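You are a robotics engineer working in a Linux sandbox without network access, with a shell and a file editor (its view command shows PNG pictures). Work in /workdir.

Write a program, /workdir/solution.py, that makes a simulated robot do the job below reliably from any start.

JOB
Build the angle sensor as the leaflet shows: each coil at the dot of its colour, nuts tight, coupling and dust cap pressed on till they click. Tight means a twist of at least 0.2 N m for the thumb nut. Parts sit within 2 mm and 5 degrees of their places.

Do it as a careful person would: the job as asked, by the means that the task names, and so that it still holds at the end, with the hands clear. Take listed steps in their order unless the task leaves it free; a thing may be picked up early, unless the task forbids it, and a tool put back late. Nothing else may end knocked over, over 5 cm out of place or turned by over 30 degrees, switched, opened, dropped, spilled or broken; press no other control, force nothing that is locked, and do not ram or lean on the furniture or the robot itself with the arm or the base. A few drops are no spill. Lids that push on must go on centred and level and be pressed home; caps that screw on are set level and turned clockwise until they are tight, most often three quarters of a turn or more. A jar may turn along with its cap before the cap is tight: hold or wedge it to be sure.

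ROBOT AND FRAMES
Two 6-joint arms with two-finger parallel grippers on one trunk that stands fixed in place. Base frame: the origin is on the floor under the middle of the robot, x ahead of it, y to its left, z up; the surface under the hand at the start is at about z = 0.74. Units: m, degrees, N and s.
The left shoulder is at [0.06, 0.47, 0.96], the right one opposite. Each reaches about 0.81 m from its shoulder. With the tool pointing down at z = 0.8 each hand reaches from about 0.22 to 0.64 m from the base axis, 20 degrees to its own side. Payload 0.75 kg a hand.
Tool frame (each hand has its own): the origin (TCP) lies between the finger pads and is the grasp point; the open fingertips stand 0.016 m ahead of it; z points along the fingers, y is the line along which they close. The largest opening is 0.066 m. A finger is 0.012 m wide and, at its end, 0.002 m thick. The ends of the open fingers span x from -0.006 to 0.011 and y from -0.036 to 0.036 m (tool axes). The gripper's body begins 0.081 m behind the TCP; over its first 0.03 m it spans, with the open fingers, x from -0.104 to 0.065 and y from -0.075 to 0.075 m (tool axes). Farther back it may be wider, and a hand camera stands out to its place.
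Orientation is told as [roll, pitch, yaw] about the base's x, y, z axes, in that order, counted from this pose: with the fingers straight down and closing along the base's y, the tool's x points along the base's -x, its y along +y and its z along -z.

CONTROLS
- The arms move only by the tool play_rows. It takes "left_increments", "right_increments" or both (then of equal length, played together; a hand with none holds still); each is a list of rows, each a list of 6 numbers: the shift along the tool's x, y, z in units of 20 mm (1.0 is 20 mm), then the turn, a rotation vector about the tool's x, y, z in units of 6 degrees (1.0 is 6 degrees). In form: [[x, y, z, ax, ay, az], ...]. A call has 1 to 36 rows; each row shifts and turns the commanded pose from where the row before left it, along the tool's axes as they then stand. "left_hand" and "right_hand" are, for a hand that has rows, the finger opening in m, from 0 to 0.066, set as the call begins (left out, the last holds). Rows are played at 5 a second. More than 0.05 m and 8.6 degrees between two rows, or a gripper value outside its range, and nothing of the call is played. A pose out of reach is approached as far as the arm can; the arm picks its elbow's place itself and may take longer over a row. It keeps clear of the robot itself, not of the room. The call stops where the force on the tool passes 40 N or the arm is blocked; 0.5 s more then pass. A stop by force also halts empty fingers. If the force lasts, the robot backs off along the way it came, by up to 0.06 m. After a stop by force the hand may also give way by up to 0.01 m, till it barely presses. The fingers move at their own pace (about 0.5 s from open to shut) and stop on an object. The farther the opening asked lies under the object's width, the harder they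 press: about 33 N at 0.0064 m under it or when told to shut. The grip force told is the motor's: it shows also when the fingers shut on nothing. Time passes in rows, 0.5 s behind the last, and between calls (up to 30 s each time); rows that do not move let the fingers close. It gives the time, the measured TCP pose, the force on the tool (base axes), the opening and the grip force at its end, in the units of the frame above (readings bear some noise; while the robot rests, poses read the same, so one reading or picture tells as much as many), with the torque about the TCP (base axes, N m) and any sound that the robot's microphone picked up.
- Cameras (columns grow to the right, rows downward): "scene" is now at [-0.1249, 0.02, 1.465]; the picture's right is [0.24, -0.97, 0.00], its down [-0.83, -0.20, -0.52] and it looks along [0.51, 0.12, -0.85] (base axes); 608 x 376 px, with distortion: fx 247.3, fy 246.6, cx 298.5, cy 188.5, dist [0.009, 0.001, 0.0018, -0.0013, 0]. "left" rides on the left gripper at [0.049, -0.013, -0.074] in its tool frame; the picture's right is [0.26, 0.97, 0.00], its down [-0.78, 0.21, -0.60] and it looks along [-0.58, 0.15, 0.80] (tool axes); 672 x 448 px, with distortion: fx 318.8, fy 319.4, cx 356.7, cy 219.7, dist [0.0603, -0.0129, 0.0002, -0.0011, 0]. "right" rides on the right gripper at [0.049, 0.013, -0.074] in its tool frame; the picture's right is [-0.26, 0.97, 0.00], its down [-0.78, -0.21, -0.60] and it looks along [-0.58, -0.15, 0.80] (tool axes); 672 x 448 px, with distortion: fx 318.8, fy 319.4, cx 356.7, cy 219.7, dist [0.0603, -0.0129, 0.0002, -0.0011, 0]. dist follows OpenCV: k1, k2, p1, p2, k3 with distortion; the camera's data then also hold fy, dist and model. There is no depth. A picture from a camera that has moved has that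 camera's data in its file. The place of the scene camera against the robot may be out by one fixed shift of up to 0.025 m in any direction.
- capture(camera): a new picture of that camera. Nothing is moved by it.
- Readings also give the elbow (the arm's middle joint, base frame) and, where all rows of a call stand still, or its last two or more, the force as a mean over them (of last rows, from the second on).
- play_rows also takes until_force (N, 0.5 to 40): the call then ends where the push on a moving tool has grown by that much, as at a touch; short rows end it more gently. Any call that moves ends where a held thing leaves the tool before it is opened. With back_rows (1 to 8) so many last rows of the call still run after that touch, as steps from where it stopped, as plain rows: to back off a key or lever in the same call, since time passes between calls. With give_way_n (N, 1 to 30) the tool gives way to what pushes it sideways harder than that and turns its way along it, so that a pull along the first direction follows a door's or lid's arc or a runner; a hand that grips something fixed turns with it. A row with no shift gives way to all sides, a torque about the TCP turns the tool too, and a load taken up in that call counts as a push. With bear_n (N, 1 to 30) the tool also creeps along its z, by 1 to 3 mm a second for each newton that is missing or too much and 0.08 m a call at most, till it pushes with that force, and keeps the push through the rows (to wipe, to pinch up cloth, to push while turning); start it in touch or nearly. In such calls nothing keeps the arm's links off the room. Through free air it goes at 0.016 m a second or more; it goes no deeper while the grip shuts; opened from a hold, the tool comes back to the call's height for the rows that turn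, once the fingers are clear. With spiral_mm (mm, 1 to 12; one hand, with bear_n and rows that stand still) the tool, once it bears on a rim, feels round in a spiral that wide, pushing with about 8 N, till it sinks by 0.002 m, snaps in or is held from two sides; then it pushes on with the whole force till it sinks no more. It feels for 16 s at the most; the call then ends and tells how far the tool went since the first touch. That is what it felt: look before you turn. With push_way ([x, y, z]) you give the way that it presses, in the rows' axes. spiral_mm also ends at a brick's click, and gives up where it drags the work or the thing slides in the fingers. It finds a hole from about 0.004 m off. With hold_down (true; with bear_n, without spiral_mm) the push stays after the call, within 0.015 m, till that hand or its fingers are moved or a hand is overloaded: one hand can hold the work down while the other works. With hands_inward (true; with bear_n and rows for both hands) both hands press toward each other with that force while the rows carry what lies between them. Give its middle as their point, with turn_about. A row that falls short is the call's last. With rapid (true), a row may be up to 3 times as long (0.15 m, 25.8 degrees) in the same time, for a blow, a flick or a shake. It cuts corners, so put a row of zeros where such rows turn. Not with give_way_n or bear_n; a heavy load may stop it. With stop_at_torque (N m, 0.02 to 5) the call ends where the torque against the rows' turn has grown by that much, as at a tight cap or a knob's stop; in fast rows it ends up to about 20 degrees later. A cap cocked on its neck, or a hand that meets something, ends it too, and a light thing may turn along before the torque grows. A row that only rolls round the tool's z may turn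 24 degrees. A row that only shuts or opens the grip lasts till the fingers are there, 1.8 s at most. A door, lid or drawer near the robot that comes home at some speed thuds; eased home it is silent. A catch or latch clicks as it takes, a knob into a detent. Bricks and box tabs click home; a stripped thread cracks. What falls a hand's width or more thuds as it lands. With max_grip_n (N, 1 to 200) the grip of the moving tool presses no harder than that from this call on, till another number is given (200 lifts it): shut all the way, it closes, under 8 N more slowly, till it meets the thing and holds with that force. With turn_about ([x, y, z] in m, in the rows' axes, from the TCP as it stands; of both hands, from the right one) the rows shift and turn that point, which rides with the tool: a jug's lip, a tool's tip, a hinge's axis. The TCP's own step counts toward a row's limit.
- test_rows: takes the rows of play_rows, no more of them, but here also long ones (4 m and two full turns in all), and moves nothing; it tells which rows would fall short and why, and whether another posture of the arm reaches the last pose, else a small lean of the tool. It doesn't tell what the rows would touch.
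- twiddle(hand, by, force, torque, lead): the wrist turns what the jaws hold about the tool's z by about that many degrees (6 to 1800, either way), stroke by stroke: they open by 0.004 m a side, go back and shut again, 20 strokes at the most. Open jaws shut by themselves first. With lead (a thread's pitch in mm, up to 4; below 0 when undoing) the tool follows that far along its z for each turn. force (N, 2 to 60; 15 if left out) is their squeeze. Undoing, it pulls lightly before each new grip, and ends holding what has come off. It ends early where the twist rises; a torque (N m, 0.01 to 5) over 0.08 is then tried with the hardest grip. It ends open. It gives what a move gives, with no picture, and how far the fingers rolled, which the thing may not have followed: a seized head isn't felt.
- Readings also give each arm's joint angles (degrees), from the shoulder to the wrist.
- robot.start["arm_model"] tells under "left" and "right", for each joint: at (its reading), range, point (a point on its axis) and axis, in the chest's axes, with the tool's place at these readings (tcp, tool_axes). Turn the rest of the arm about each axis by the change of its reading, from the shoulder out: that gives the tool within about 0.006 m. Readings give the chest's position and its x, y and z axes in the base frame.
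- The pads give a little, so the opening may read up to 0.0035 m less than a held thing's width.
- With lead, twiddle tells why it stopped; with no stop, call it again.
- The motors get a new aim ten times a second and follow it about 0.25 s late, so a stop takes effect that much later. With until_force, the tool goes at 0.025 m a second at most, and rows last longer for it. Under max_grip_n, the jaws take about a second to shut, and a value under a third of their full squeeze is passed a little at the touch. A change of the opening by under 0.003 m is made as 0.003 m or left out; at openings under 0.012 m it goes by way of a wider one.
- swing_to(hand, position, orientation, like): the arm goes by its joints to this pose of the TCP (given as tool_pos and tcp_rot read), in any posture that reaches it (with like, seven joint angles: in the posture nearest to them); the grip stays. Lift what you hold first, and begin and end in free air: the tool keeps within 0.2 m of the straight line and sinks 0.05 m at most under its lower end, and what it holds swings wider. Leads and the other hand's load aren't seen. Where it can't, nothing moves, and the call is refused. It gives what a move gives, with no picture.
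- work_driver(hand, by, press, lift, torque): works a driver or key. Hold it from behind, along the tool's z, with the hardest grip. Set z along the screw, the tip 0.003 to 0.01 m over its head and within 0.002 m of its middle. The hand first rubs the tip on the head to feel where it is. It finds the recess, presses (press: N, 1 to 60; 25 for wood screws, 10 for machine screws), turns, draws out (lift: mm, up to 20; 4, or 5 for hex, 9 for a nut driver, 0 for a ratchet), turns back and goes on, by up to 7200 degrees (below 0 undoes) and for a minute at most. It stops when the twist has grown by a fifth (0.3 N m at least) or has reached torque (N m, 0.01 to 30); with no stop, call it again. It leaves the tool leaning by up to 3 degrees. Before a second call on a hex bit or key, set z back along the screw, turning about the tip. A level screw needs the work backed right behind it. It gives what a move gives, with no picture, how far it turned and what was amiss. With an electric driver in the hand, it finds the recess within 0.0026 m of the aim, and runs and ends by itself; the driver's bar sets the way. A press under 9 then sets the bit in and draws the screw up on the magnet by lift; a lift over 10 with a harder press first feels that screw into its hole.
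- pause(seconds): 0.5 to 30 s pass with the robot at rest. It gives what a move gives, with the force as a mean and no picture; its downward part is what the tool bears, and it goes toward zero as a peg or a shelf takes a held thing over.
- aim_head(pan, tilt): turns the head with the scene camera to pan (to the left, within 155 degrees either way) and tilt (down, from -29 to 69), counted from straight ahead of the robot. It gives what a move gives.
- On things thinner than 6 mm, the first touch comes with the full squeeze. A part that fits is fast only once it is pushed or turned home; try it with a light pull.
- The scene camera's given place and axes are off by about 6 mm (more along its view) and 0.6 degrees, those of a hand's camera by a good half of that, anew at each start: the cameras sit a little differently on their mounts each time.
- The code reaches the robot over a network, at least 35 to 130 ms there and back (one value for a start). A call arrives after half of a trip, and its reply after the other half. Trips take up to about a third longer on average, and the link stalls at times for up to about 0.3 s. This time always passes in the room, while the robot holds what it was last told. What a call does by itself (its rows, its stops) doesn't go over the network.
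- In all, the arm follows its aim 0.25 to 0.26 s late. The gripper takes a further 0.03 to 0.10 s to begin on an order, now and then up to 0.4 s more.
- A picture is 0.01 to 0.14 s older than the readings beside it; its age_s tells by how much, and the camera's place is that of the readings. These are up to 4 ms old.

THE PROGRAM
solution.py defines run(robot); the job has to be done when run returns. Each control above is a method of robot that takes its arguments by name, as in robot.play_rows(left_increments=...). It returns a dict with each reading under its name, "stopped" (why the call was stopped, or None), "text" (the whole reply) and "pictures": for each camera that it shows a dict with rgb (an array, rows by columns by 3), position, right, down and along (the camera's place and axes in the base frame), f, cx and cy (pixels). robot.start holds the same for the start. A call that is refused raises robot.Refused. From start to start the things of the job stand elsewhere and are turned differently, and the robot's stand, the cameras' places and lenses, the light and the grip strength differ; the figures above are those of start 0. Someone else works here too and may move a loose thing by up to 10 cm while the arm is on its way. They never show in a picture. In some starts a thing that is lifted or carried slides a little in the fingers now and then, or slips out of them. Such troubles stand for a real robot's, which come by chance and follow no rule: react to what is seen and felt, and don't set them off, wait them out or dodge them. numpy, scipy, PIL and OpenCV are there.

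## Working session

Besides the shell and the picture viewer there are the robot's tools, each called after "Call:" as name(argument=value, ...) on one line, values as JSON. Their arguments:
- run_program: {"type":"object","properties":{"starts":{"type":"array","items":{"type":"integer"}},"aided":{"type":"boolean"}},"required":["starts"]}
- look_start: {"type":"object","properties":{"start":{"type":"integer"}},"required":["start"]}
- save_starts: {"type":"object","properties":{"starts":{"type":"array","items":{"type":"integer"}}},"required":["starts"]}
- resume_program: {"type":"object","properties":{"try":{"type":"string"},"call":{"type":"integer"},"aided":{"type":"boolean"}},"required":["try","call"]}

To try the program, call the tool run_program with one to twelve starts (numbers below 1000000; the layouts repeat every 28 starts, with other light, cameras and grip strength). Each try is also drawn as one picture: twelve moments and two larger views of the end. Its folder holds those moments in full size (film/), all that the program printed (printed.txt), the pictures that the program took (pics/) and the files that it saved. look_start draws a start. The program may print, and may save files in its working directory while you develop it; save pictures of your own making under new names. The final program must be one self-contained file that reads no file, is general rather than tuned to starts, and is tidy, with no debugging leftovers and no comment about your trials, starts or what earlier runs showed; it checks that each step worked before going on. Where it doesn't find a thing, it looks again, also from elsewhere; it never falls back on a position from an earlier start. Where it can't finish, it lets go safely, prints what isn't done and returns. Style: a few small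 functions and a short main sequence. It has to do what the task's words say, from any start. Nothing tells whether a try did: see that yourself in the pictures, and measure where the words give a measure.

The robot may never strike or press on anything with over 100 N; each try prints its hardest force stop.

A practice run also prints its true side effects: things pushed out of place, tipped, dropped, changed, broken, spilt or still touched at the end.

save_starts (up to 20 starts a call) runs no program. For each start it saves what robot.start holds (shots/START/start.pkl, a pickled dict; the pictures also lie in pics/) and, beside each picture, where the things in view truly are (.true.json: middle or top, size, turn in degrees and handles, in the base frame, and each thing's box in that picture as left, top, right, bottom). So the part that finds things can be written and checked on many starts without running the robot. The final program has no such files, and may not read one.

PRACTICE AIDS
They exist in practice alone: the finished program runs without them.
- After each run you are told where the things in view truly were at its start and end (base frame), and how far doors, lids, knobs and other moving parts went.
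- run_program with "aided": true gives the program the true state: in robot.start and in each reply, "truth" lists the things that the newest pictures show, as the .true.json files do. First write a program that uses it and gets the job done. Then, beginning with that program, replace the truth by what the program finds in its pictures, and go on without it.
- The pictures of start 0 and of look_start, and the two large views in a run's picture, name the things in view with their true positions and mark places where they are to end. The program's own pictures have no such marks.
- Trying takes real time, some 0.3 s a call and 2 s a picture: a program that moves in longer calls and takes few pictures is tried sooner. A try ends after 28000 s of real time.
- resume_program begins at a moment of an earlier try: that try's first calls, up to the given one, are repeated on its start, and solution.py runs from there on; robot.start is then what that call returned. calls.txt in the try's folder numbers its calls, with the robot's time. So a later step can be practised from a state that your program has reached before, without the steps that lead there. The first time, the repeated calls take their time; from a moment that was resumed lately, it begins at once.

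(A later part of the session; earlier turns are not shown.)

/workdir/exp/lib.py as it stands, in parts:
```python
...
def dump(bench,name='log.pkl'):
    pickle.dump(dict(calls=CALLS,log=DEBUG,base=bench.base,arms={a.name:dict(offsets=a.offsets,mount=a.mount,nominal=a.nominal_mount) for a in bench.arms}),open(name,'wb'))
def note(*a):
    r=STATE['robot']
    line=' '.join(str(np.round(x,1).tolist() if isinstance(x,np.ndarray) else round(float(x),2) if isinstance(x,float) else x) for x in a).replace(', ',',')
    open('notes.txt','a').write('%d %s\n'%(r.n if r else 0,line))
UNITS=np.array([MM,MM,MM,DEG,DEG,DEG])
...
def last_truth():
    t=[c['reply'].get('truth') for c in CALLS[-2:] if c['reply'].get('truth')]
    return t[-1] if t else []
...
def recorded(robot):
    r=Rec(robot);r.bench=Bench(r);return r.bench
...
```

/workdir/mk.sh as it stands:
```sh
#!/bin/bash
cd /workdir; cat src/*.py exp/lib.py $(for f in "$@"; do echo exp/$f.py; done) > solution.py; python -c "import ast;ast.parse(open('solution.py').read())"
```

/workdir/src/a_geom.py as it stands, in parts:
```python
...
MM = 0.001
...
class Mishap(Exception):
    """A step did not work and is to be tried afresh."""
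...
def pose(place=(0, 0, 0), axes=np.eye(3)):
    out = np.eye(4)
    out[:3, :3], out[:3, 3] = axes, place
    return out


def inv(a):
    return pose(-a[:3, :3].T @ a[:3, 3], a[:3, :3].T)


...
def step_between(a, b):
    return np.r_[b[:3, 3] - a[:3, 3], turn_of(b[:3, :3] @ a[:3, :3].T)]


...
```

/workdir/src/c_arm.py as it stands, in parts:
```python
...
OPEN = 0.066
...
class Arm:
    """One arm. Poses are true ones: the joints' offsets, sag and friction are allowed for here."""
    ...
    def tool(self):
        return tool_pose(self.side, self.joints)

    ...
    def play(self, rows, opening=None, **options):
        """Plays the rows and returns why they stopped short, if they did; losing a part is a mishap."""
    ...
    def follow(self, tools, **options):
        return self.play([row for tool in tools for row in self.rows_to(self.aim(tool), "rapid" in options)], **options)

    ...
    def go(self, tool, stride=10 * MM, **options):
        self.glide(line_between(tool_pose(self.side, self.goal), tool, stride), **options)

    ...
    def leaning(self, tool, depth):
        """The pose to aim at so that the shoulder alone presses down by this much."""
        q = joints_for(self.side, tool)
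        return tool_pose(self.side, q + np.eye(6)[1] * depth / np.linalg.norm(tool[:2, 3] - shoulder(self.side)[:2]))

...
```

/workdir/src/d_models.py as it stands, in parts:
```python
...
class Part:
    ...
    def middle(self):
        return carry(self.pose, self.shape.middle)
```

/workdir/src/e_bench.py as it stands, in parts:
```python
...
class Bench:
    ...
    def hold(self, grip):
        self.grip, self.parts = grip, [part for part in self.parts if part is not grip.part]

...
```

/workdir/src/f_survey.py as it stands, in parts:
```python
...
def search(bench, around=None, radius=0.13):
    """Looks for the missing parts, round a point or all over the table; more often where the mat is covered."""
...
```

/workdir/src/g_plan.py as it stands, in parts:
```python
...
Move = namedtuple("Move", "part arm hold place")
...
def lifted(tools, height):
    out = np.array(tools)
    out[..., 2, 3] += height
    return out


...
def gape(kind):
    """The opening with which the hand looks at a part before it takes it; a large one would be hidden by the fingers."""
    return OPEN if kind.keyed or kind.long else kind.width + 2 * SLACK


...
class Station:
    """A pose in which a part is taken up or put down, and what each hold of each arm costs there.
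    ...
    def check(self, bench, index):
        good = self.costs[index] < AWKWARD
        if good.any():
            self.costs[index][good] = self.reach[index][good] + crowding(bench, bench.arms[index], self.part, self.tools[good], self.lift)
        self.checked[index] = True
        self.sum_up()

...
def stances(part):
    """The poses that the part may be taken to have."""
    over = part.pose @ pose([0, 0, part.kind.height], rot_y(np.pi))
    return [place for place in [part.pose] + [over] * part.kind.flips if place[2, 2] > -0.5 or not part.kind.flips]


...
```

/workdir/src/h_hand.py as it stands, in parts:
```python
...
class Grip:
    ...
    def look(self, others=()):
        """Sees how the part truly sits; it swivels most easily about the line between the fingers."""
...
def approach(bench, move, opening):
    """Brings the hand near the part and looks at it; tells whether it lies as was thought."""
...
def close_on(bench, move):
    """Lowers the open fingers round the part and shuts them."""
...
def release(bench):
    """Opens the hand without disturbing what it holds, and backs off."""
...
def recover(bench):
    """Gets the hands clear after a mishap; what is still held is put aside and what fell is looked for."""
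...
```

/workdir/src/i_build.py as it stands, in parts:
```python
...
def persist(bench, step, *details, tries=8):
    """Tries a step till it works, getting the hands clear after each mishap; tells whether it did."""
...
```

```bash
cd /workdir && cat > exp/slip.py <<'EOF'
def run(robot):
    bench=recorded(robot)
    try:
        persist(bench,look_round,tries=3)
        t0=time.time();plain=Arm.grip
        def coils(): return [(np.array(t['centre']),t.get('tilt')) for t in last_truth() if t['name']=='coil']
        for k in range(200):
            if time.time()-t0>22*60: break
            mode='BC'[k%2]
            def grip(self,opening,**o):
                if opening==0 and mode=='B': return plain(self,0,max_grip_n=10)
                if opening==0 and mode=='C': return self.play([[0]*6]*2,0.0215)
                return plain(self,opening,**o)
            Arm.grip=grip
            parts=[p for p in bench.parts if 'coil' in p.kind.name and abs(p.pose[2,2])>.98 and .29<p.middle[0]<.6]
            if not parts: break
            part=parts[(k//6)%len(parts)];arm=bench.arms[0];part.pose=stances(part)[0]
            try:
                st=Station(bench,part,part.pose);st.check(bench,0);i=np.unravel_index(st.costs[0].argmin(),st.costs[0].shape)
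                if st.costs[0][i]>3: bench.parts.remove(part);continue
                move=Move(part,arm,inv(part.pose)@st.tools[i],None)
                if not approach(bench,move,gape(part.kind)): continue
                g=close_on(bench,move);bench.hold(g);tool=part.pose@move.hold;home=part.pose.copy();before=coils()
                F=CALLS[-1]['reply']['left_gripper_force'];w=arm.width
                try:
                    arm.go(lifted(tool,.05));h0=g.hold;g.look();arm.go(lifted(tool,.10),20*MM)
                    mine=min(coils(),key=lambda c:np.linalg.norm(c[0]-arm.tool[:3,3]))
                    if np.linalg.norm(mine[0]-arm.tool[:3,3])>.05: raise Mishap('unnoticed')
                    note('OK',mode,F,w/MM,step_between(inv(h0),inv(g.hold))/UNITS,mine[1])
                    arm.go(lifted(home@g.hold,.004),20*MM);arm.follow([home@g.hold,arm.leaning(home@g.hold,1.5*MM)]);release(bench);part.pose=home
                except Mishap as e:
                    z=arm.tool[2,3]-tool[2,3];bench.robot.pause(seconds=2);arm.grip(OPEN)
                    new=[c for c in coils() if all(np.linalg.norm(c[0]-b[0])>.002 or np.linalg.norm(b[0][:2]-home[:2,3])<.015 for b in before)]
                    note('SLIP',mode,F,round(z/MM),str(e)[:20],[(((c[0]-home[:3,3])/MM).round().tolist(),c[1]) for c in new])
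                    bench.grip=None;arm.goal=arm.joints;arm.go(lifted(tool,.12));search(bench,home[:3,3])
            except Mishap as e:
                note('!!',e);Arm.grip=plain
                with contextlib.suppress(Mishap): recover(bench)
        Arm.grip=plain
    finally: dump(bench)
EOF
./mk.sh slip
```

```text
(no output)
```

Call:
run_program(starts=[127,131,150,125,130,44,6,16,74,86], aided=true)

```text
start 127: the program crashed; ended at 496 s after 375 calls; force stops 0; side effects: as coil1 is still touched; picture: runs/068_start127/film.png
truly, at the start (base frame, m): coil middle [0.446, 0.438, 0.752], turned 98.0 degrees; coil middle [0.329, 0.531, 0.753], turned -27.0 degrees; coil middle [0.291, 0.393, 0.753], turned -104.0 degrees; coil middle [0.339, 0.25, 0.753], turned -98.0 degrees; coil middle [0.317, 0.467, 0.759], turned 65.0 degrees; coil middle [0.426, 0.533, 0.753], turned -112.0 degrees; ball bearing middle [0.626, 0.075, 0.745], turned 127.0 degrees; ball bearing middle [0.377, -0.235, 0.745], turned 115.0 degrees; magnet shaft middle [0.524, 0.338, 0.779], turned -75.0 degrees; spacer middle [0.396, 0.286, 0.746], turned -170.0 degrees; spacer middle [0.459, 0.48, 0.759], turned -123.0 degrees; spacer middle [0.373, 0.111, 0.759], turned 62.0 degrees; round circuit board middle [0.372, -0.164, 0.763], turned 99.0 degrees; end plate middle [0.545, -0.198, 0.751], turned -175.0 degrees; thumb nut middle [0.288, 0.275, 0.747], turned -91.0 degrees; thumb nut middle [0.292, 0.124, 0.747], turned -143.0 degrees
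truly, at the end (base frame, m): 
Traceback (most recent call last):
  File "solution.py", line 2367, in run
    mine=min(coils(),key=lambda c:np.linalg.norm(c[0]-arm.tool[:3,3]))
ValueError: min() iterable argument is empty

start 131: the program ran to its end; ended at 1868 s after 1316 calls; force stops 0; side effects: none; picture: runs/068_start131/film.png
truly, at the start (base frame, m): coil middle [0.469, 0.339, 0.759], turned 124.0 degrees; coil middle [0.421, 0.33, 0.759], turned -106.0 degrees; coil middle [0.354, 0.19, 0.753], turned 176.0 degrees; coil middle [0.562, 0.283, 0.753], turned -87.0 degrees; coil middle [0.335, 0.271, 0.753], turned 166.0 degrees; coil middle [0.414, 0.375, 0.759], turned -101.0 degrees; ball bearing middle [0.632, 0.446, 0.745], turned 74.0 degrees; ball bearing middle [0.418, -0.078, 0.745], turned 82.0 degrees; magnet shaft middle [0.58, 0.518, 0.779], turned -88.0 degrees; spacer middle [0.616, 0.33, 0.765], turned -49.0 degrees; spacer middle [0.527, 0.245, 0.759], turned 63.0 degrees; spacer middle [0.522, 0.469, 0.759], turned 4.0 degrees; round circuit board middle [0.406, -0.223, 0.763], turned -165.0 degrees; end plate middle [0.696, -0.127, 0.751], turned -104.0 degrees; thumb nut middle [0.387, 0.124, 0.747], turned 129.0 degrees; thumb nut middle [0.358, 0.062, 0.747], turned 137.0 degrees
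truly, at the end (base frame, m): coil middle [0.437, 0.323, 0.759], turned -116.0 degrees; coil middle [0.375, 0.227, 0.752], turned 173.0 degrees; coil middle [0.586, 0.295, 0.753], turned -67.0 degrees; coil middle [0.332, 0.272, 0.753], turned 159.0 degrees; coil middle [0.411, 0.376, 0.759], turned -105.0 degrees; ball bearing middle [0.632, 0.446, 0.745], turned 74.0 degrees; ball bearing middle [0.418, -0.078, 0.745], turned 82.0 degrees; spacer middle [0.527, 0.245, 0.759], turned 63.0 degrees; spacer middle [0.522, 0.469, 0.759], turned 4.0 degrees; round circuit board middle [0.406, -0.223, 0.763], turned -165.0 degrees; end plate middle [0.696, -0.127, 0.751], turned -104.0 degrees; thumb nut middle [0.387, 0.124, 0.747], turned 129.0 degrees; thumb nut middle [0.358, 0.062, 0.747], turned 137.0 degrees; thumb nut middle [0.393, 0.0, 0.747], turned -111.0 degrees; shaft coupling middle [0.335, -0.091, 0.748], turned -175.0 degrees; dust cap middle [0.513, -0.078, 0.747], turned -179.0 degrees

start 150: the program ran to its end; ended at 1807 s after 1331 calls; force stops 0; side effects: none; picture: runs/068_start150/film.png
truly, at the start (base frame, m): coil middle [0.503, 0.372, 0.753], turned -44.0 degrees; coil middle [0.35, 0.477, 0.753], turned 22.0 degrees; coil middle [0.367, 0.277, 0.759], turned -160.0 degrees; coil middle [0.66, 0.177, 0.753], turned -102.0 degrees; coil middle [0.403, 0.369, 0.759], turned 16.0 degrees; coil middle [0.518, 0.438, 0.753], turned 123.0 degrees; ball bearing middle [0.541, -0.053, 0.745], turned 73.0 degrees; ball bearing middle [0.635, 0.067, 0.745], turned 114.0 degrees; magnet shaft middle [0.405, 0.509, 0.779], turned 4.0 degrees; spacer middle [0.538, 0.298, 0.759], turned 153.0 degrees; spacer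 middle [0.701, 0.148, 0.759], turned -169.0 degrees; spacer middle [0.685, 0.102, 0.759], turned -83.0 degrees; round circuit board middle [0.355, -0.193, 0.761], turned 109.0 degrees; end plate middle [0.591, -0.181, 0.751], turned -78.0 degrees; thumb nut middle [0.353, 0.149, 0.747], turned 148.0 degrees; thumb nut middle [0.402, 0.133, 0.747], turned -79.0 degrees
truly, at the end (base frame, m): coil middle [0.494, 0.39, 0.752], turned 46.0 degrees; coil middle [0.364, 0.476, 0.753], turned 22.0 degrees; coil middle [0.373, 0.274, 0.759], turned -157.0 degrees; coil middle [0.66, 0.177, 0.753], turned -102.0 degrees; coil middle [0.424, 0.356, 0.759], turned 23.0 degrees; ball bearing middle [0.541, -0.053, 0.745], turned 73.0 degrees; ball bearing middle [0.635, 0.067, 0.745], turned 114.0 degrees; magnet shaft middle [0.405, 0.509, 0.779], turned 4.0 degrees; spacer middle [0.538, 0.298, 0.759], turned 153.0 degrees; spacer middle [0.701, 0.148, 0.759], turned -169.0 degrees; spacer middle [0.685, 0.102, 0.759], turned -83.0 degrees; round circuit board middle [0.355, -0.193, 0.761], turned 109.0 degrees; end plate middle [0.591, -0.181, 0.751], turned -78.0 degrees; thumb nut middle [0.353, 0.149, 0.747], turned 148.0 degrees; thumb nut middle [0.402, 0.133, 0.747], turned -79.0 degrees; thumb nut middle [0.346, 0.05, 0.747], turned 156.0 degrees

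start 125: the program ran to its end; ended at 1711 s after 1295 calls; force stops 0; side effects: none; picture: runs/068_start125/film.png
truly, at the start (base frame, m): coil middle [0.402, 0.198, 0.759], turned -98.0 degrees; coil middle [0.413, 0.442, 0.753], turned -162.0 degrees; coil middle [0.339, 0.253, 0.753], turned 145.0 degrees; coil middle [0.446, 0.188, 0.759], turned -90.0 degrees; coil middle [0.436, 0.275, 0.759], turned -97.0 degrees; coil middle [0.513, 0.431, 0.753], turned -76.0 degrees; ball bearing middle [0.565, 0.202, 0.745], turned -42.0 degrees; ball bearing middle [0.379, -0.177, 0.745], turned -136.0 degrees; magnet shaft middle [0.353, 0.323, 0.779], turned 56.0 degrees; spacer middle [0.561, 0.153, 0.759], turned 129.0 degrees; spacer middle [0.659, 0.34, 0.759], turned 178.0 degrees; spacer middle [0.616, 0.083, 0.759], turned 45.0 degrees; round circuit board middle [0.457, -0.296, 0.763], turned 173.0 degrees; end plate middle [0.641, -0.255, 0.751], turned 96.0 degrees; thumb nut middle [0.349, 0.048, 0.747], turned -45.0 degrees; thumb nut middle [0.401, 0.01, 0.747], turned -110.0 degrees
truly, at the end (base frame, m): coil middle [0.406, 0.238, 0.758], turned -113.0 degrees; coil middle [0.439, 0.477, 0.752], turned 118.0 degrees; coil middle [0.351, 0.233, 0.756], turned 153.0 degrees; coil middle [0.428, 0.164, 0.758], turned -29.0 degrees; coil middle [0.481, 0.483, 0.752], turned -147.0 degrees; ball bearing middle [0.565, 0.202, 0.745], turned -42.0 degrees; ball bearing middle [0.379, -0.177, 0.745], turned -136.0 degrees; magnet shaft middle [0.353, 0.323, 0.779], turned 56.0 degrees; spacer middle [0.561, 0.153, 0.759], turned 129.0 degrees; spacer middle [0.659, 0.34, 0.759], turned 178.0 degrees; spacer middle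 [0.616, 0.083, 0.759], turned 45.0 degrees; round circuit board middle [0.457, -0.296, 0.763], turned 173.0 degrees; end plate middle [0.641, -0.255, 0.751], turned 96.0 degrees; thumb nut middle [0.349, 0.048, 0.747], turned -45.0 degrees; thumb nut middle [0.401, 0.01, 0.747], turned -110.0 degrees; thumb nut middle [0.328, -0.058, 0.747], turned -69.0 degrees

start 130: the program ran to its end; ended at 1747 s after 1431 calls; force stops 0; side effects: none; picture: runs/068_start130/film.png
truly, at the start (base frame, m): coil middle [0.453, 0.312, 0.753], turned -48.0 degrees; coil middle [0.308, 0.457, 0.753], turned 79.0 degrees; coil middle [0.29, 0.231, 0.753], turned -114.0 degrees; coil middle [0.493, 0.258, 0.753], turned -91.0 degrees; coil middle [0.365, 0.252, 0.759], turned -88.0 degrees; coil middle [0.409, 0.392, 0.756], turned 73.0 degrees; ball bearing middle [0.599, 0.161, 0.745], turned -88.0 degrees; ball bearing middle [0.478, 0.195, 0.745], turned -12.0 degrees; magnet shaft middle [0.329, 0.171, 0.779], turned -114.0 degrees; spacer middle [0.605, 0.387, 0.759], turned -5.0 degrees; spacer middle [0.624, -0.02, 0.759], turned -109.0 degrees; spacer middle [0.568, -0.114, 0.759], turned 109.0 degrees; round circuit board middle [0.358, -0.335, 0.759], turned -79.0 degrees; end plate middle [0.59, -0.313, 0.751], turned 106.0 degrees; thumb nut middle [0.279, 0.083, 0.747], turned 106.0 degrees; thumb nut middle [0.329, 0.11, 0.747], turned 22.0 degrees
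truly, at the end (base frame, m): coil middle [0.444, 0.309, 0.752], turned -81.0 degrees; coil middle [0.293, 0.502, 0.752], turned 14.0 degrees; coil middle [0.29, 0.231, 0.753], turned -114.0 degrees; coil middle [0.548, 0.224, 0.756], turned -106.0 degrees; coil middle [0.349, 0.276, 0.758], turned -13.0 degrees; coil middle [0.409, 0.392, 0.756], turned 73.0 degrees; ball bearing middle [0.599, 0.161, 0.745], turned -88.0 degrees; ball bearing middle [0.478, 0.195, 0.745], turned -12.0 degrees; magnet shaft middle [0.329, 0.171, 0.779], turned -114.0 degrees; spacer middle [0.605, 0.387, 0.759], turned -5.0 degrees; spacer middle [0.624, -0.02, 0.759], turned -109.0 degrees; spacer middle [0.568, -0.114, 0.759], turned 109.0 degrees; round circuit board middle [0.358, -0.335, 0.759], turned -79.0 degrees; end plate middle [0.59, -0.313, 0.751], turned 106.0 degrees; thumb nut middle [0.279, 0.083, 0.747], turned 106.0 degrees; thumb nut middle [0.329, 0.11, 0.747], turned 22.0 degrees

start 44: the program ran to its end; ended at 1842 s after 1405 calls; force stops 0; side effects: none; picture: runs/068_start44/film.png
truly, at the start (base frame, m): coil middle [0.552, 0.205, 0.753], turned -176.0 degrees; coil middle [0.334, 0.35, 0.753], turned 31.0 degrees; coil middle [0.358, 0.143, 0.753], turned -49.0 degrees; coil middle [0.47, 0.252, 0.759], turned 81.0 degrees; coil middle [0.354, 0.248, 0.757], turned 18.0 degrees; coil middle [0.441, 0.323, 0.759], turned -105.0 degrees; ball bearing middle [0.482, 0.435, 0.745], turned 114.0 degrees; ball bearing middle [0.654, 0.06, 0.745], turned -59.0 degrees; magnet shaft middle [0.579, 0.386, 0.779], turned 24.0 degrees; spacer middle [0.653, 0.117, 0.759], turned 89.0 degrees; spacer middle [0.725, 0.306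, 0.759], turned -64.0 degrees; spacer middle [0.555, 0.249, 0.759], turned 150.0 degrees; round circuit board middle [0.491, -0.377, 0.753], turned 71.0 degrees; end plate middle [0.685, -0.289, 0.751], turned -174.0 degrees; thumb nut middle [0.346, 0.069, 0.747], turned -81.0 degrees; thumb nut middle [0.407, 0.07, 0.747], turned -177.0 degrees
truly, at the end (base frame, m): coil middle [0.584, 0.205, 0.753], turned -176.0 degrees; coil middle [0.348, 0.347, 0.756], turned 18.0 degrees; coil middle [0.367, 0.139, 0.753], turned -50.0 degrees; coil middle [0.497, 0.253, 0.752], turned 98.0 degrees; coil middle [0.354, 0.248, 0.757], turned 18.0 degrees; coil middle [0.341, 0.158, 0.753], turned -107.0 degrees; ball bearing middle [0.482, 0.435, 0.745], turned 114.0 degrees; ball bearing middle [0.654, 0.06, 0.745], turned -59.0 degrees; magnet shaft middle [0.579, 0.386, 0.779], turned 24.0 degrees; spacer middle [0.653, 0.117, 0.759], turned 89.0 degrees; spacer middle [0.725, 0.306, 0.759], turned -64.0 degrees; round circuit board middle [0.491, -0.377, 0.753], turned 71.0 degrees; end plate middle [0.685, -0.289, 0.751], turned -174.0 degrees; thumb nut middle [0.346, 0.069, 0.747], turned -81.0 degrees; thumb nut middle [0.407, 0.07, 0.747], turned -177.0 degrees; thumb nut middle [0.517, -0.105, 0.747], turned -168.0 degrees

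start 6: the program ran to its end; ended at 1727 s after 1373 calls; force stops 0; side effects: as coil4 on the floor; picture: runs/068_start6/film.png
truly, at the start (base frame, m): coil middle [0.528, 0.26, 0.753], turned 57.0 degrees; coil middle [0.462, 0.484, 0.753], turned 149.0 degrees; coil middle [0.409, 0.299, 0.759], turned -87.0 degrees; coil middle [0.43, 0.231, 0.752], turned 0.0 degrees; coil middle [0.38, 0.381, 0.759], turned 11.0 degrees; coil middle [0.431, 0.388, 0.759], turned -30.0 degrees; ball bearing middle [0.337, 0.156, 0.745], turned 87.0 degrees; ball bearing middle [0.395, 0.021, 0.745], turned 114.0 degrees; magnet shaft middle [0.569, 0.277, 0.759], turned -172.0 degrees; spacer middle [0.375, 0.503, 0.759], turned -112.0 degrees; spacer middle [0.525, 0.429, 0.759], turned -147.0 degrees; spacer middle [0.411, 0.19, 0.759], turned -159.0 degrees; round circuit board middle [0.38, -0.185, 0.763], turned -88.0 degrees; end plate middle [0.616, -0.218, 0.751], turned 7.0 degrees; thumb nut middle [0.323, 0.237, 0.747], turned -53.0 degrees; thumb nut middle [0.417, -0.045, 0.747], turned -65.0 degrees
truly, at the end (base frame, m): coil middle [0.538, 0.242, 0.753], turned 48.0 degrees; coil middle [0.458, 0.484, 0.752], turned -158.0 degrees; coil middle [0.41, 0.292, 0.758], turned -173.0 degrees; coil middle [0.43, 0.231, 0.752], turned 0.0 degrees; coil middle [0.41, 0.413, 0.759], turned -22.0 degrees; ball bearing middle [0.337, 0.156, 0.745], turned 87.0 degrees; ball bearing middle [0.395, 0.021, 0.745], turned 114.0 degrees; magnet shaft middle [0.569, 0.277, 0.759], turned -172.0 degrees; spacer middle [0.375, 0.503, 0.759], turned -112.0 degrees; spacer middle [0.411, 0.19, 0.759], turned -159.0 degrees; round circuit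 board middle [0.38, -0.185, 0.763], turned -88.0 degrees; end plate middle [0.616, -0.218, 0.751], turned 7.0 degrees; thumb nut middle [0.323, 0.237, 0.747], turned -53.0 degrees; thumb nut middle [0.417, -0.045, 0.747], turned -65.0 degrees; thumb nut middle [0.362, 0.09, 0.747], turned -152.0 degrees; shaft coupling middle [0.335, -0.004, 0.748], turned 176.0 degrees

start 16: the program ran to its end; ended at 1937 s after 1301 calls; force stops 0; side effects: none; picture: runs/068_start16/film.png
truly, at the start (base frame, m): coil middle [0.552, 0.205, 0.753], turned -176.0 degrees; coil middle [0.334, 0.35, 0.753], turned 31.0 degrees; coil middle [0.358, 0.143, 0.753], turned -49.0 degrees; coil middle [0.47, 0.252, 0.759], turned 81.0 degrees; coil middle [0.353, 0.248, 0.757], turned 18.0 degrees; coil middle [0.441, 0.324, 0.759], turned -105.0 degrees; ball bearing middle [0.482, 0.435, 0.745], turned 114.0 degrees; ball bearing middle [0.654, 0.06, 0.745], turned -59.0 degrees; magnet shaft middle [0.579, 0.387, 0.779], turned 24.0 degrees; spacer middle [0.653, 0.117, 0.759], turned 89.0 degrees; spacer middle [0.725, 0.306, 0.759], turned -64.0 degrees; spacer middle [0.555, 0.249, 0.759], turned 150.0 degrees; round circuit board middle [0.491, -0.377, 0.753], turned 71.0 degrees; end plate middle [0.685, -0.288, 0.751], turned -174.0 degrees; thumb nut middle [0.346, 0.069, 0.747], turned -81.0 degrees; thumb nut middle [0.407, 0.07, 0.747], turned -177.0 degrees
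truly, at the end (base frame, m): coil middle [0.588, 0.196, 0.753], turned 180.0 degrees; coil middle [0.342, 0.347, 0.753], turned 25.0 degrees; coil middle [0.369, 0.141, 0.753], turned -57.0 degrees; coil middle [0.472, 0.258, 0.759], turned 81.0 degrees; coil middle [0.303, 0.289, 0.753], turned 11.0 degrees; coil middle [0.452, 0.32, 0.759], turned -110.0 degrees; ball bearing middle [0.482, 0.435, 0.745], turned 114.0 degrees; ball bearing middle [0.654, 0.06, 0.745], turned -59.0 degrees; magnet shaft middle [0.579, 0.387, 0.779], turned 24.0 degrees; spacer middle [0.653, 0.117, 0.759], turned 89.0 degrees; spacer middle [0.555, 0.249, 0.759], turned 150.0 degrees; round circuit board middle [0.491, -0.377, 0.753], turned 71.0 degrees; end plate middle [0.685, -0.288, 0.751], turned -174.0 degrees; thumb nut middle [0.346, 0.069, 0.747], turned -81.0 degrees; thumb nut middle [0.407, 0.07, 0.747], turned -177.0 degrees; thumb nut middle [0.517, -0.105, 0.747], turned -168.0 degrees

start 74: the program ran to its end; ended at 978 s after 663 calls; force stops 0; side effects: none; picture: runs/068_start74/film.png
truly, at the start (base frame, m): coil middle [0.453, 0.312, 0.753], turned -48.0 degrees; coil middle [0.308, 0.457, 0.753], turned 79.0 degrees; coil middle [0.29, 0.231, 0.753], turned -114.0 degrees; coil middle [0.493, 0.258, 0.753], turned -91.0 degrees; coil middle [0.365, 0.252, 0.759], turned -88.0 degrees; coil middle [0.409, 0.392, 0.756], turned 73.0 degrees; ball bearing middle [0.599, 0.161, 0.745], turned -88.0 degrees; ball bearing middle [0.478, 0.195, 0.745], turned -12.0 degrees; magnet shaft middle [0.329, 0.171, 0.779], turned -114.0 degrees; spacer middle [0.605, 0.387, 0.759], turned -5.0 degrees; spacer middle [0.624,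 -0.02, 0.759], turned -109.0 degrees; spacer middle [0.568, -0.114, 0.759], turned 109.0 degrees; round circuit board middle [0.358, -0.335, 0.759], turned -79.0 degrees; end plate middle [0.59, -0.313, 0.751], turned 106.0 degrees; thumb nut middle [0.279, 0.083, 0.747], turned 106.0 degrees; thumb nut middle [0.329, 0.11, 0.747], turned 22.0 degrees
truly, at the end (base frame, m): coil middle [0.441, 0.31, 0.752], turned -104.0 degrees; coil middle [0.336, 0.483, 0.752], turned 131.0 degrees; coil middle [0.29, 0.231, 0.753], turned -114.0 degrees; coil middle [0.533, 0.175, 0.752], turned -31.0 degrees; coil middle [0.433, 0.262, 0.755], turned -84.0 degrees; coil middle [0.409, 0.392, 0.756], turned 73.0 degrees; ball bearing middle [0.599, 0.161, 0.745], turned -88.0 degrees; ball bearing middle [0.475, 0.192, 0.745], turned -11.0 degrees; magnet shaft middle [0.329, 0.171, 0.779], turned -114.0 degrees; spacer middle [0.605, 0.387, 0.759], turned -5.0 degrees; spacer middle [0.624, -0.02, 0.759], turned -109.0 degrees; spacer middle [0.568, -0.114, 0.759], turned 109.0 degrees; round circuit board middle [0.358, -0.335, 0.759], turned -79.0 degrees; end plate middle [0.59, -0.313, 0.751], turned 106.0 degrees; thumb nut middle [0.279, 0.083, 0.747], turned 106.0 degrees; thumb nut middle [0.329, 0.11, 0.747], turned 22.0 degrees

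start 86: the program ran to its end; ended at 1111 s after 736 calls; force stops 0; side effects: none; picture: runs/068_start86/film.png
truly, at the start (base frame, m): coil middle [0.45, 0.333, 0.752], turned -90.0 degrees; coil middle [0.496, 0.448, 0.753], turned -54.0 degrees; coil middle [0.34, 0.238, 0.759], turned -90.0 degrees; coil middle [0.377, 0.244, 0.759], turned -71.0 degrees; coil middle [0.314, 0.31, 0.759], turned 28.0 degrees; coil middle [0.493, 0.399, 0.753], turned -61.0 degrees; ball bearing middle [0.604, 0.064, 0.745], turned 75.0 degrees; ball bearing middle [0.6, -0.012, 0.745], turned 75.0 degrees; magnet shaft middle [0.721, 0.37, 0.779], turned 130.0 degrees; spacer middle [0.58, 0.374, 0.759], turned -53.0 degrees; spacer middle [0.58, -0.128, 0.759], turned 119.0 degrees; spacer middle [0.518, -0.095, 0.759], turned -29.0 degrees; round circuit board middle [0.332, -0.315, 0.76], turned 32.0 degrees; end plate middle [0.55, -0.262, 0.751], turned -169.0 degrees; thumb nut middle [0.344, 0.107, 0.747], turned -111.0 degrees; thumb nut middle [0.34, 0.028, 0.747], turned 175.0 degrees
truly, at the end (base frame, m): coil middle [0.45, 0.333, 0.752], turned -90.0 degrees; coil middle [0.524, 0.543, 0.752], turned -15.0 degrees; coil middle [0.346, 0.337, 0.758], turned -64.0 degrees; coil middle [0.403, 0.311, 0.758], turned -2.0 degrees; coil middle [0.289, 0.313, 0.752], turned 90.0 degrees; coil middle [0.54, 0.354, 0.752], turned -32.0 degrees; ball bearing middle [0.604, 0.064, 0.745], turned 75.0 degrees; ball bearing middle [0.6, -0.012, 0.745], turned 75.0 degrees; magnet shaft middle [0.721, 0.37, 0.779], turned 130.0 degrees; spacer middle [0.58, 0.374, 0.759], turned -53.0 degrees; spacer middle [0.58, -0.128, 0.759], turned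 119.0 degrees; spacer middle [0.518, -0.095, 0.759], turned -29.0 degrees; round circuit board middle [0.332, -0.315, 0.76], turned 32.0 degrees; end plate middle [0.55, -0.262, 0.751], turned -169.0 degrees; thumb nut middle [0.344, 0.107, 0.747], turned -111.0 degrees; thumb nut middle [0.34, 0.028, 0.747], turned 175.0 degrees
```

```bash
cd /workdir && ls && grep -h SLIP runs/068_*/notes.txt; echo; grep -h "OK" runs/068_*/notes.txt | head -80
```

```text
both.sh
cams7.pkl
cams7b.pkl
dev.py
ed.py
exp
final.py
final_v1.py
lint.py
mk.sh
mont.py
nt.sh
pics
pm.py
runs
shots
show.py
sm.sh
solution.py
src
src_old1
src_old2
src_old3
src_old4
src_old5
src_old6
start0
sub.py
t1.py
t10.py
t11.py
t12.py
t13.py
t14.py
t15.py
t16.py
t17.py
t18.py
t19.py
t2.py
t20.py
t21.py
t22.py
t23.py
t24.py
t25.py
t26.py
t27.py
t3.py
t30.py
t31.py
t32.py
t33.py
t34.py
t35.py
t36.py
t4.py
t40.py
t41.py
t42.py
t43.py
t44.py
t45.py
t46.py
t47.py
t48.py
t49.py
t5.py
t50.py
t51.py
t52.py
t53.py
t54.py
t55.py
t56.py
t57.py
t58.py
t59.py
t6.py
t60.py
t61.py
t62.py
t63.py
t64.py
t65.py
t66.py
t67.py
t68.py
t69.py
t7.py
t70.py
t71.py
t72.py
t73.py
t74.py
t75.py
t76.py
t77.py
t78.py
t79.py
t8.py
t9.py
v
289 SLIP C 9.9 100 the part slipped out [([-29.0,53.0,12.0],90)]
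605 SLIP C 10.0 48 the part slipped out [([-2.0,-8.0,13.0],0)]
740 SLIP B 9.2 50 the part slipped out [([3.0,33.0,13.0],0)]
827 SLIP B 10.0 51 the part slipped out [([-5.0,-17.0,12.0],90)]
844 SLIP C 9.8 48 the part slipped out [([-15.0,-24.0,12.0],91)]
964 SLIP C 9.9 50 the part slipped out [([-18.0,10.0,12.0],90)]
1134 SLIP C 9.4 89 the part slipped out [([19.0,40.0,13.0],0)]
1165 SLIP C 9.7 46 the part slipped out [([2.0,-2.0,13.0],0)]
1228 SLIP C 9.0 29 the part slipped out [([26.0,11.0,12.0],90)]
160 SLIP B 9.1 102 the part slipped out [([23.0,66.0,7.0],0),([4.0,32.0,7.0],0)]
317 SLIP B 8.8 50 the part slipped out [([72.0,-4.0,13.0],180)]
338 SLIP C 9.7 49 the part slipped out [([-34.0,-37.0,12.0],90)]
620 SLIP C 6.9 101 unnoticed [([-22.0,34.0,12.0],90)]
721 SLIP C 7.0 101 the part slipped out [([-7.0,42.0,12.0],90)]
452 SLIP B 8.7 50 the part slipped out [([-2.0,4.0,13.0],0)]
472 SLIP C 10.0 6 the part slipped out [([22.0,43.0,12.0],90)]
755 SLIP C 9.7 44 the part slipped out [([4.0,-3.0,13.0],0)]
985 SLIP C 6.5 47 the part slipped out [([14.0,7.0,13.0],0)]
1000 SLIP C 5.2 49 the part slipped out [([-0.0,2.0,13.0],0)]
396 SLIP C 9.9 43 the part slipped out [([-10.0,4.0,14.0],0)]
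976 SLIP C 10.1 46 the part slipped out [([0.0,-0.0,13.0],0)]
989 SLIP B 9.4 50 the part slipped out [([-36.0,32.0,13.0],0)]
542 SLIP C 6.7 100 the part slipped out [([-74.0,-112.0,7.0],0)]
282 SLIP C 9.3 23 the part slipped out [([152.0,343.0,-735.0],90)]
885 SLIP B 8.9 49 the part slipped out [([5.0,-6.0,13.0],0)]
979 SLIP C 10.5 50 the part slipped out [([-3.0,16.0,12.0],90)]
1025 SLIP B 9.1 50 the part slipped out [([5.0,-6.0,13.0],0)]
1101 SLIP C 10.0 6 the part slipped out [([-25.0,31.0,14.0],0)]
111 SLIP C 12.4 39 the part slipped out [([1.0,-2.0,13.0],0)]
198 SLIP C 15.4 35 the part slipped out [([1.0,6.0,12.0],0)]
287 SLIP C 8.7 46 the part slipped out [([-1.0,10.0,13.0],0)]
356 SLIP B 10.2 48 the part slipped out [([1.0,-14.0,13.0],0)]
400 SLIP C 9.2 48 the part slipped out [([36.0,28.0,12.0],90)]
526 SLIP B 9.0 49 the red coil does no [([39.0,-85.0,12.0],90)]
574 SLIP C 12.3 11 the part slipped out [([11.0,10.0,12.0],0)]
656 SLIP B 8.6 3 the part slipped out [([49.0,-3.0,8.0],109)]
161 SLIP B 8.2 102 the part slipped out [([-39.0,76.0,11.0],90)]
371 SLIP B 8.0 52 the part slipped out [([-14.0,-14.0,12.0],90)]
633 SLIP B 8.0 89 the part slipped out [([2.0,103.0,12.0],90),([59.0,77.0,12.0],90)]
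729 SLIP C 9.4 32 the part slipped out [([15.0,87.0,12.0],90)]

97 OK B 9.0 23.4 [0.1,0.5,0.1,-0.3,-0.9,-0.0] 0
113 OK C 8.8 22.9 [-0.6,0.3,-0.6,-0.2,-1.0,0.0] 0
129 OK B 8.6 23.2 [-1.3,0.5,0.4,-0.1,-0.8,0.0] 0
143 OK C 9.5 23.4 [-0.7,0.6,0.5,-0.5,-0.9,0.0] 0
158 OK B 7.9 23.2 [-0.7,0.5,0.4,-0.6,-1.3,-0.0] 0
171 OK C 9.9 23.2 [-0.1,0.4,-0.4,-0.4,-1.2,0.0] 0
186 OK B 8.8 22.9 [-0.7,0.4,-0.2,-0.6,-1.2,-0.0] 0
200 OK C 8.7 23.2 [-1.0,0.6,-0.1,-0.6,-0.5,-0.0] 0
214 OK B 8.9 23.4 [-0.8,0.6,0.4,-0.6,-0.7,-0.0] 0
228 OK C 9.1 23.2 [-1.5,0.5,-0.2,-0.3,-1.7,0.0] 0
241 OK B 8.7 23.6 [-0.1,0.4,-0.5,-0.3,-1.2,0.0] 0
255 OK C 9.5 22.9 [-0.3,0.3,-0.2,-0.3,-0.8,-0.0] 0
272 OK B 8.6 23.4 [-1.1,0.4,0.3,-0.2,-0.8,0.0] 0
307 OK B 8.7 23.6 [-0.7,0.5,-0.1,-0.5,-1.3,0.0] 0
322 OK C 9.8 22.9 [-1.4,0.4,-0.4,-0.3,-1.1,-0.0] 0
339 OK B 9.0 23.2 [-1.9,0.6,0.5,-0.7,-0.6,0.0] 0
352 OK C 12.4 23.4 [-0.2,0.4,-0.4,-0.5,-1.1,-0.0] 0
367 OK B 8.7 23.2 [-0.4,0.6,0.0,-0.6,-0.3,-0.0] 0
380 OK C 9.9 23.6 [0.8,0.4,-0.2,-0.3,-1.1,0.0] 0
394 OK B 8.2 23.4 [-1.0,0.6,0.4,-0.6,-0.6,0.0] 0
407 OK C 9.8 23.6 [-0.5,0.5,-0.4,-0.7,-1.3,-0.0] 0
421 OK B 8.3 23.2 [0.1,0.5,0.3,-0.4,-0.8,0.0] 0
434 OK C 9.2 23.6 [-0.4,0.4,-0.2,-0.4,-1.1,0.0] 0
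448 OK B 8.6 23.4 [0.8,0.5,-0.3,-0.8,-1.1,-0.0] 0
464 OK C 9.2 23.4 [-0.8,0.4,-0.2,-0.4,-1.2,0.0] 0
478 OK B 9.0 23.4 [-0.9,0.4,-0.1,-0.5,-1.3,0.0] 0
492 OK C 9.3 23.2 [-0.5,0.5,-0.3,-0.7,-1.3,0.0] 0
505 OK B 8.8 23.2 [-0.4,0.4,-0.0,-0.5,-1.3,-0.0] 0
518 OK C 8.8 23.2 [0.5,0.4,-0.2,-0.4,-1.0,0.0] 0
532 OK B 8.9 23.2 [0.0,0.4,0.2,-0.4,-1.0,-0.0] 0
546 OK C 10.0 22.9 [-0.9,0.6,0.5,-0.1,-1.0,0.0] 0
560 OK B 9.2 22.9 [-0.4,0.4,-0.5,-0.3,-1.0,0.0] 0
578 OK C 9.7 23.2 [-0.9,0.6,0.1,-0.7,-0.4,-0.0] 0
591 OK B 8.1 23.2 [-0.3,0.4,-0.1,-0.6,-1.3,-0.0] 0
623 OK B 9.7 22.9 [-0.9,0.4,-0.3,-0.4,-1.2,-0.0] 0
640 OK C 9.8 23.2 [-2.1,0.5,0.1,-0.4,-0.6,0.0] 0
653 OK B 9.0 23.2 [-0.6,0.4,-0.1,-0.5,-1.5,-0.0] 1
667 OK C 9.2 22.9 [0.3,0.4,-0.2,-0.4,-0.7,0.0] 0
681 OK B 9.5 22.9 [-1.0,0.4,-0.1,-0.4,-1.1,0.0] 0
695 OK C 10.5 23.1 [-0.6,0.7,0.5,-0.8,-0.6,-0.0] 0
711 OK B 9.2 22.9 [-0.4,0.5,0.2,-0.5,-0.9,-0.0] 1
726 OK C 10.1 22.9 [-0.3,0.4,-0.4,-0.5,-1.1,-0.0] 0
755 OK C 9.0 22.9 [0.1,0.4,0.2,-0.3,-0.9,0.0] 0
770 OK B 9.2 22.9 [-0.5,0.4,-0.6,-0.4,-0.9,-0.0] 0
784 OK C 9.7 23.2 [-2.5,0.6,0.4,-0.8,-0.6,-0.0] 0
799 OK B 8.9 22.9 [-0.6,0.5,-0.4,-0.6,-1.0,-0.0] 0
814 OK C 9.5 23.2 [-0.9,0.6,0.2,-0.6,-0.6,-0.0] 0
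861 OK B 8.4 22.9 [-0.2,0.7,-0.0,-0.9,-0.3,-0.0] 0
879 OK C 9.4 22.9 [0.4,0.6,-0.1,-0.7,-0.3,-0.0] 0
896 OK B 8.2 23.2 [-0.1,0.4,-0.2,-0.5,-1.3,-0.0] 0
909 OK C 9.9 22.9 [-0.4,0.4,0.2,-0.5,-0.9,-0.0] 0
924 OK B 8.8 23.2 [-0.2,0.6,-0.4,-0.7,-0.9,-0.0] 0
937 OK C 8.8 23.1 [0.2,0.5,0.0,-0.6,-1.3,-0.0] 0
950 OK B 9.4 22.9 [-0.1,0.5,0.0,-0.4,-0.9,-0.0] 0
979 OK B 8.8 22.9 [0.0,0.4,-0.2,-0.5,-1.1,-0.0] 0
992 OK C 9.3 22.9 [-0.1,0.5,-0.1,-0.6,-0.8,-0.0] 1
1006 OK B 9.0 22.9 [0.3,0.4,-0.5,-0.4,-1.2,0.0] 0
1020 OK C 9.5 23.2 [-0.2,0.3,0.0,0.2,-0.6,0.0] 0
1035 OK B 9.1 22.9 [-0.4,0.5,-0.1,-0.5,-1.3,-0.0] 0
1048 OK C 9.7 23.2 [-0.5,0.4,0.0,-0.1,-0.9,-0.0] 1
1061 OK B 8.2 23.1 [-0.8,0.5,-0.2,-0.4,-1.0,-0.0] 0
1075 OK C 9.2 23.1 [-0.2,0.4,-0.2,-0.2,-1.1,0.0] 0
1088 OK B 9.0 22.9 [-0.3,0.4,0.1,-0.2,-1.0,-0.0] 1
1102 OK C 9.2 22.9 [-0.2,0.5,0.1,-0.4,-0.9,-0.0] 0
1117 OK B 8.6 22.9 [-0.0,0.4,-0.1,-0.2,-0.9,-0.0] 0
1131 OK C 9.4 22.9 [-0.8,0.6,-0.5,-0.9,-0.9,-0.0] 1
1152 OK B 8.7 22.9 [-0.5,0.5,-0.6,-0.6,-1.2,-0.0] 0
1182 OK B 8.5 23.6 [1.6,0.4,-0.4,-0.6,-1.3,-0.0] 0
1197 OK C 9.4 23.2 [0.2,0.4,-0.4,-0.3,-1.1,-0.0] 0
1212 OK B 8.9 22.9 [-0.2,0.4,-0.7,-0.3,-1.1,0.0] 0
1225 OK C 9.0 23.2 [-0.1,0.4,-0.1,-0.3,-1.1,-0.0] 0
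1244 OK B 8.6 23.2 [-0.2,0.5,-0.7,-0.5,-1.4,-0.0] 0
1259 OK C 9.7 23.2 [-0.4,0.5,-0.1,-0.7,-1.2,-0.0] 0
1273 OK B 9.0 23.2 [0.7,0.5,-0.5,-0.6,-1.1,0.0] 0
1288 OK C 11.9 23.4 [-0.9,0.5,-0.8,-0.6,-1.4,-0.0] 0
103 OK B 9.4 23.5 [-0.5,-0.3,-0.1,-0.3,-1.2,-0.0] 0
117 OK C 9.8 23.5 [1.1,-0.1,0.2,-0.2,-0.8,-0.0] 0
130 OK B 8.3 23.1 [0.2,-0.1,-0.6,-0.5,-1.2,-0.0] 0
145 OK C 9.8 23.3 [1.0,-0.1,-0.3,-0.7,-1.2,-0.0] 0
178 OK C 10.0 23.5 [-0.4,0.0,0.6,-0.3,-0.7,-0.0] 0
```

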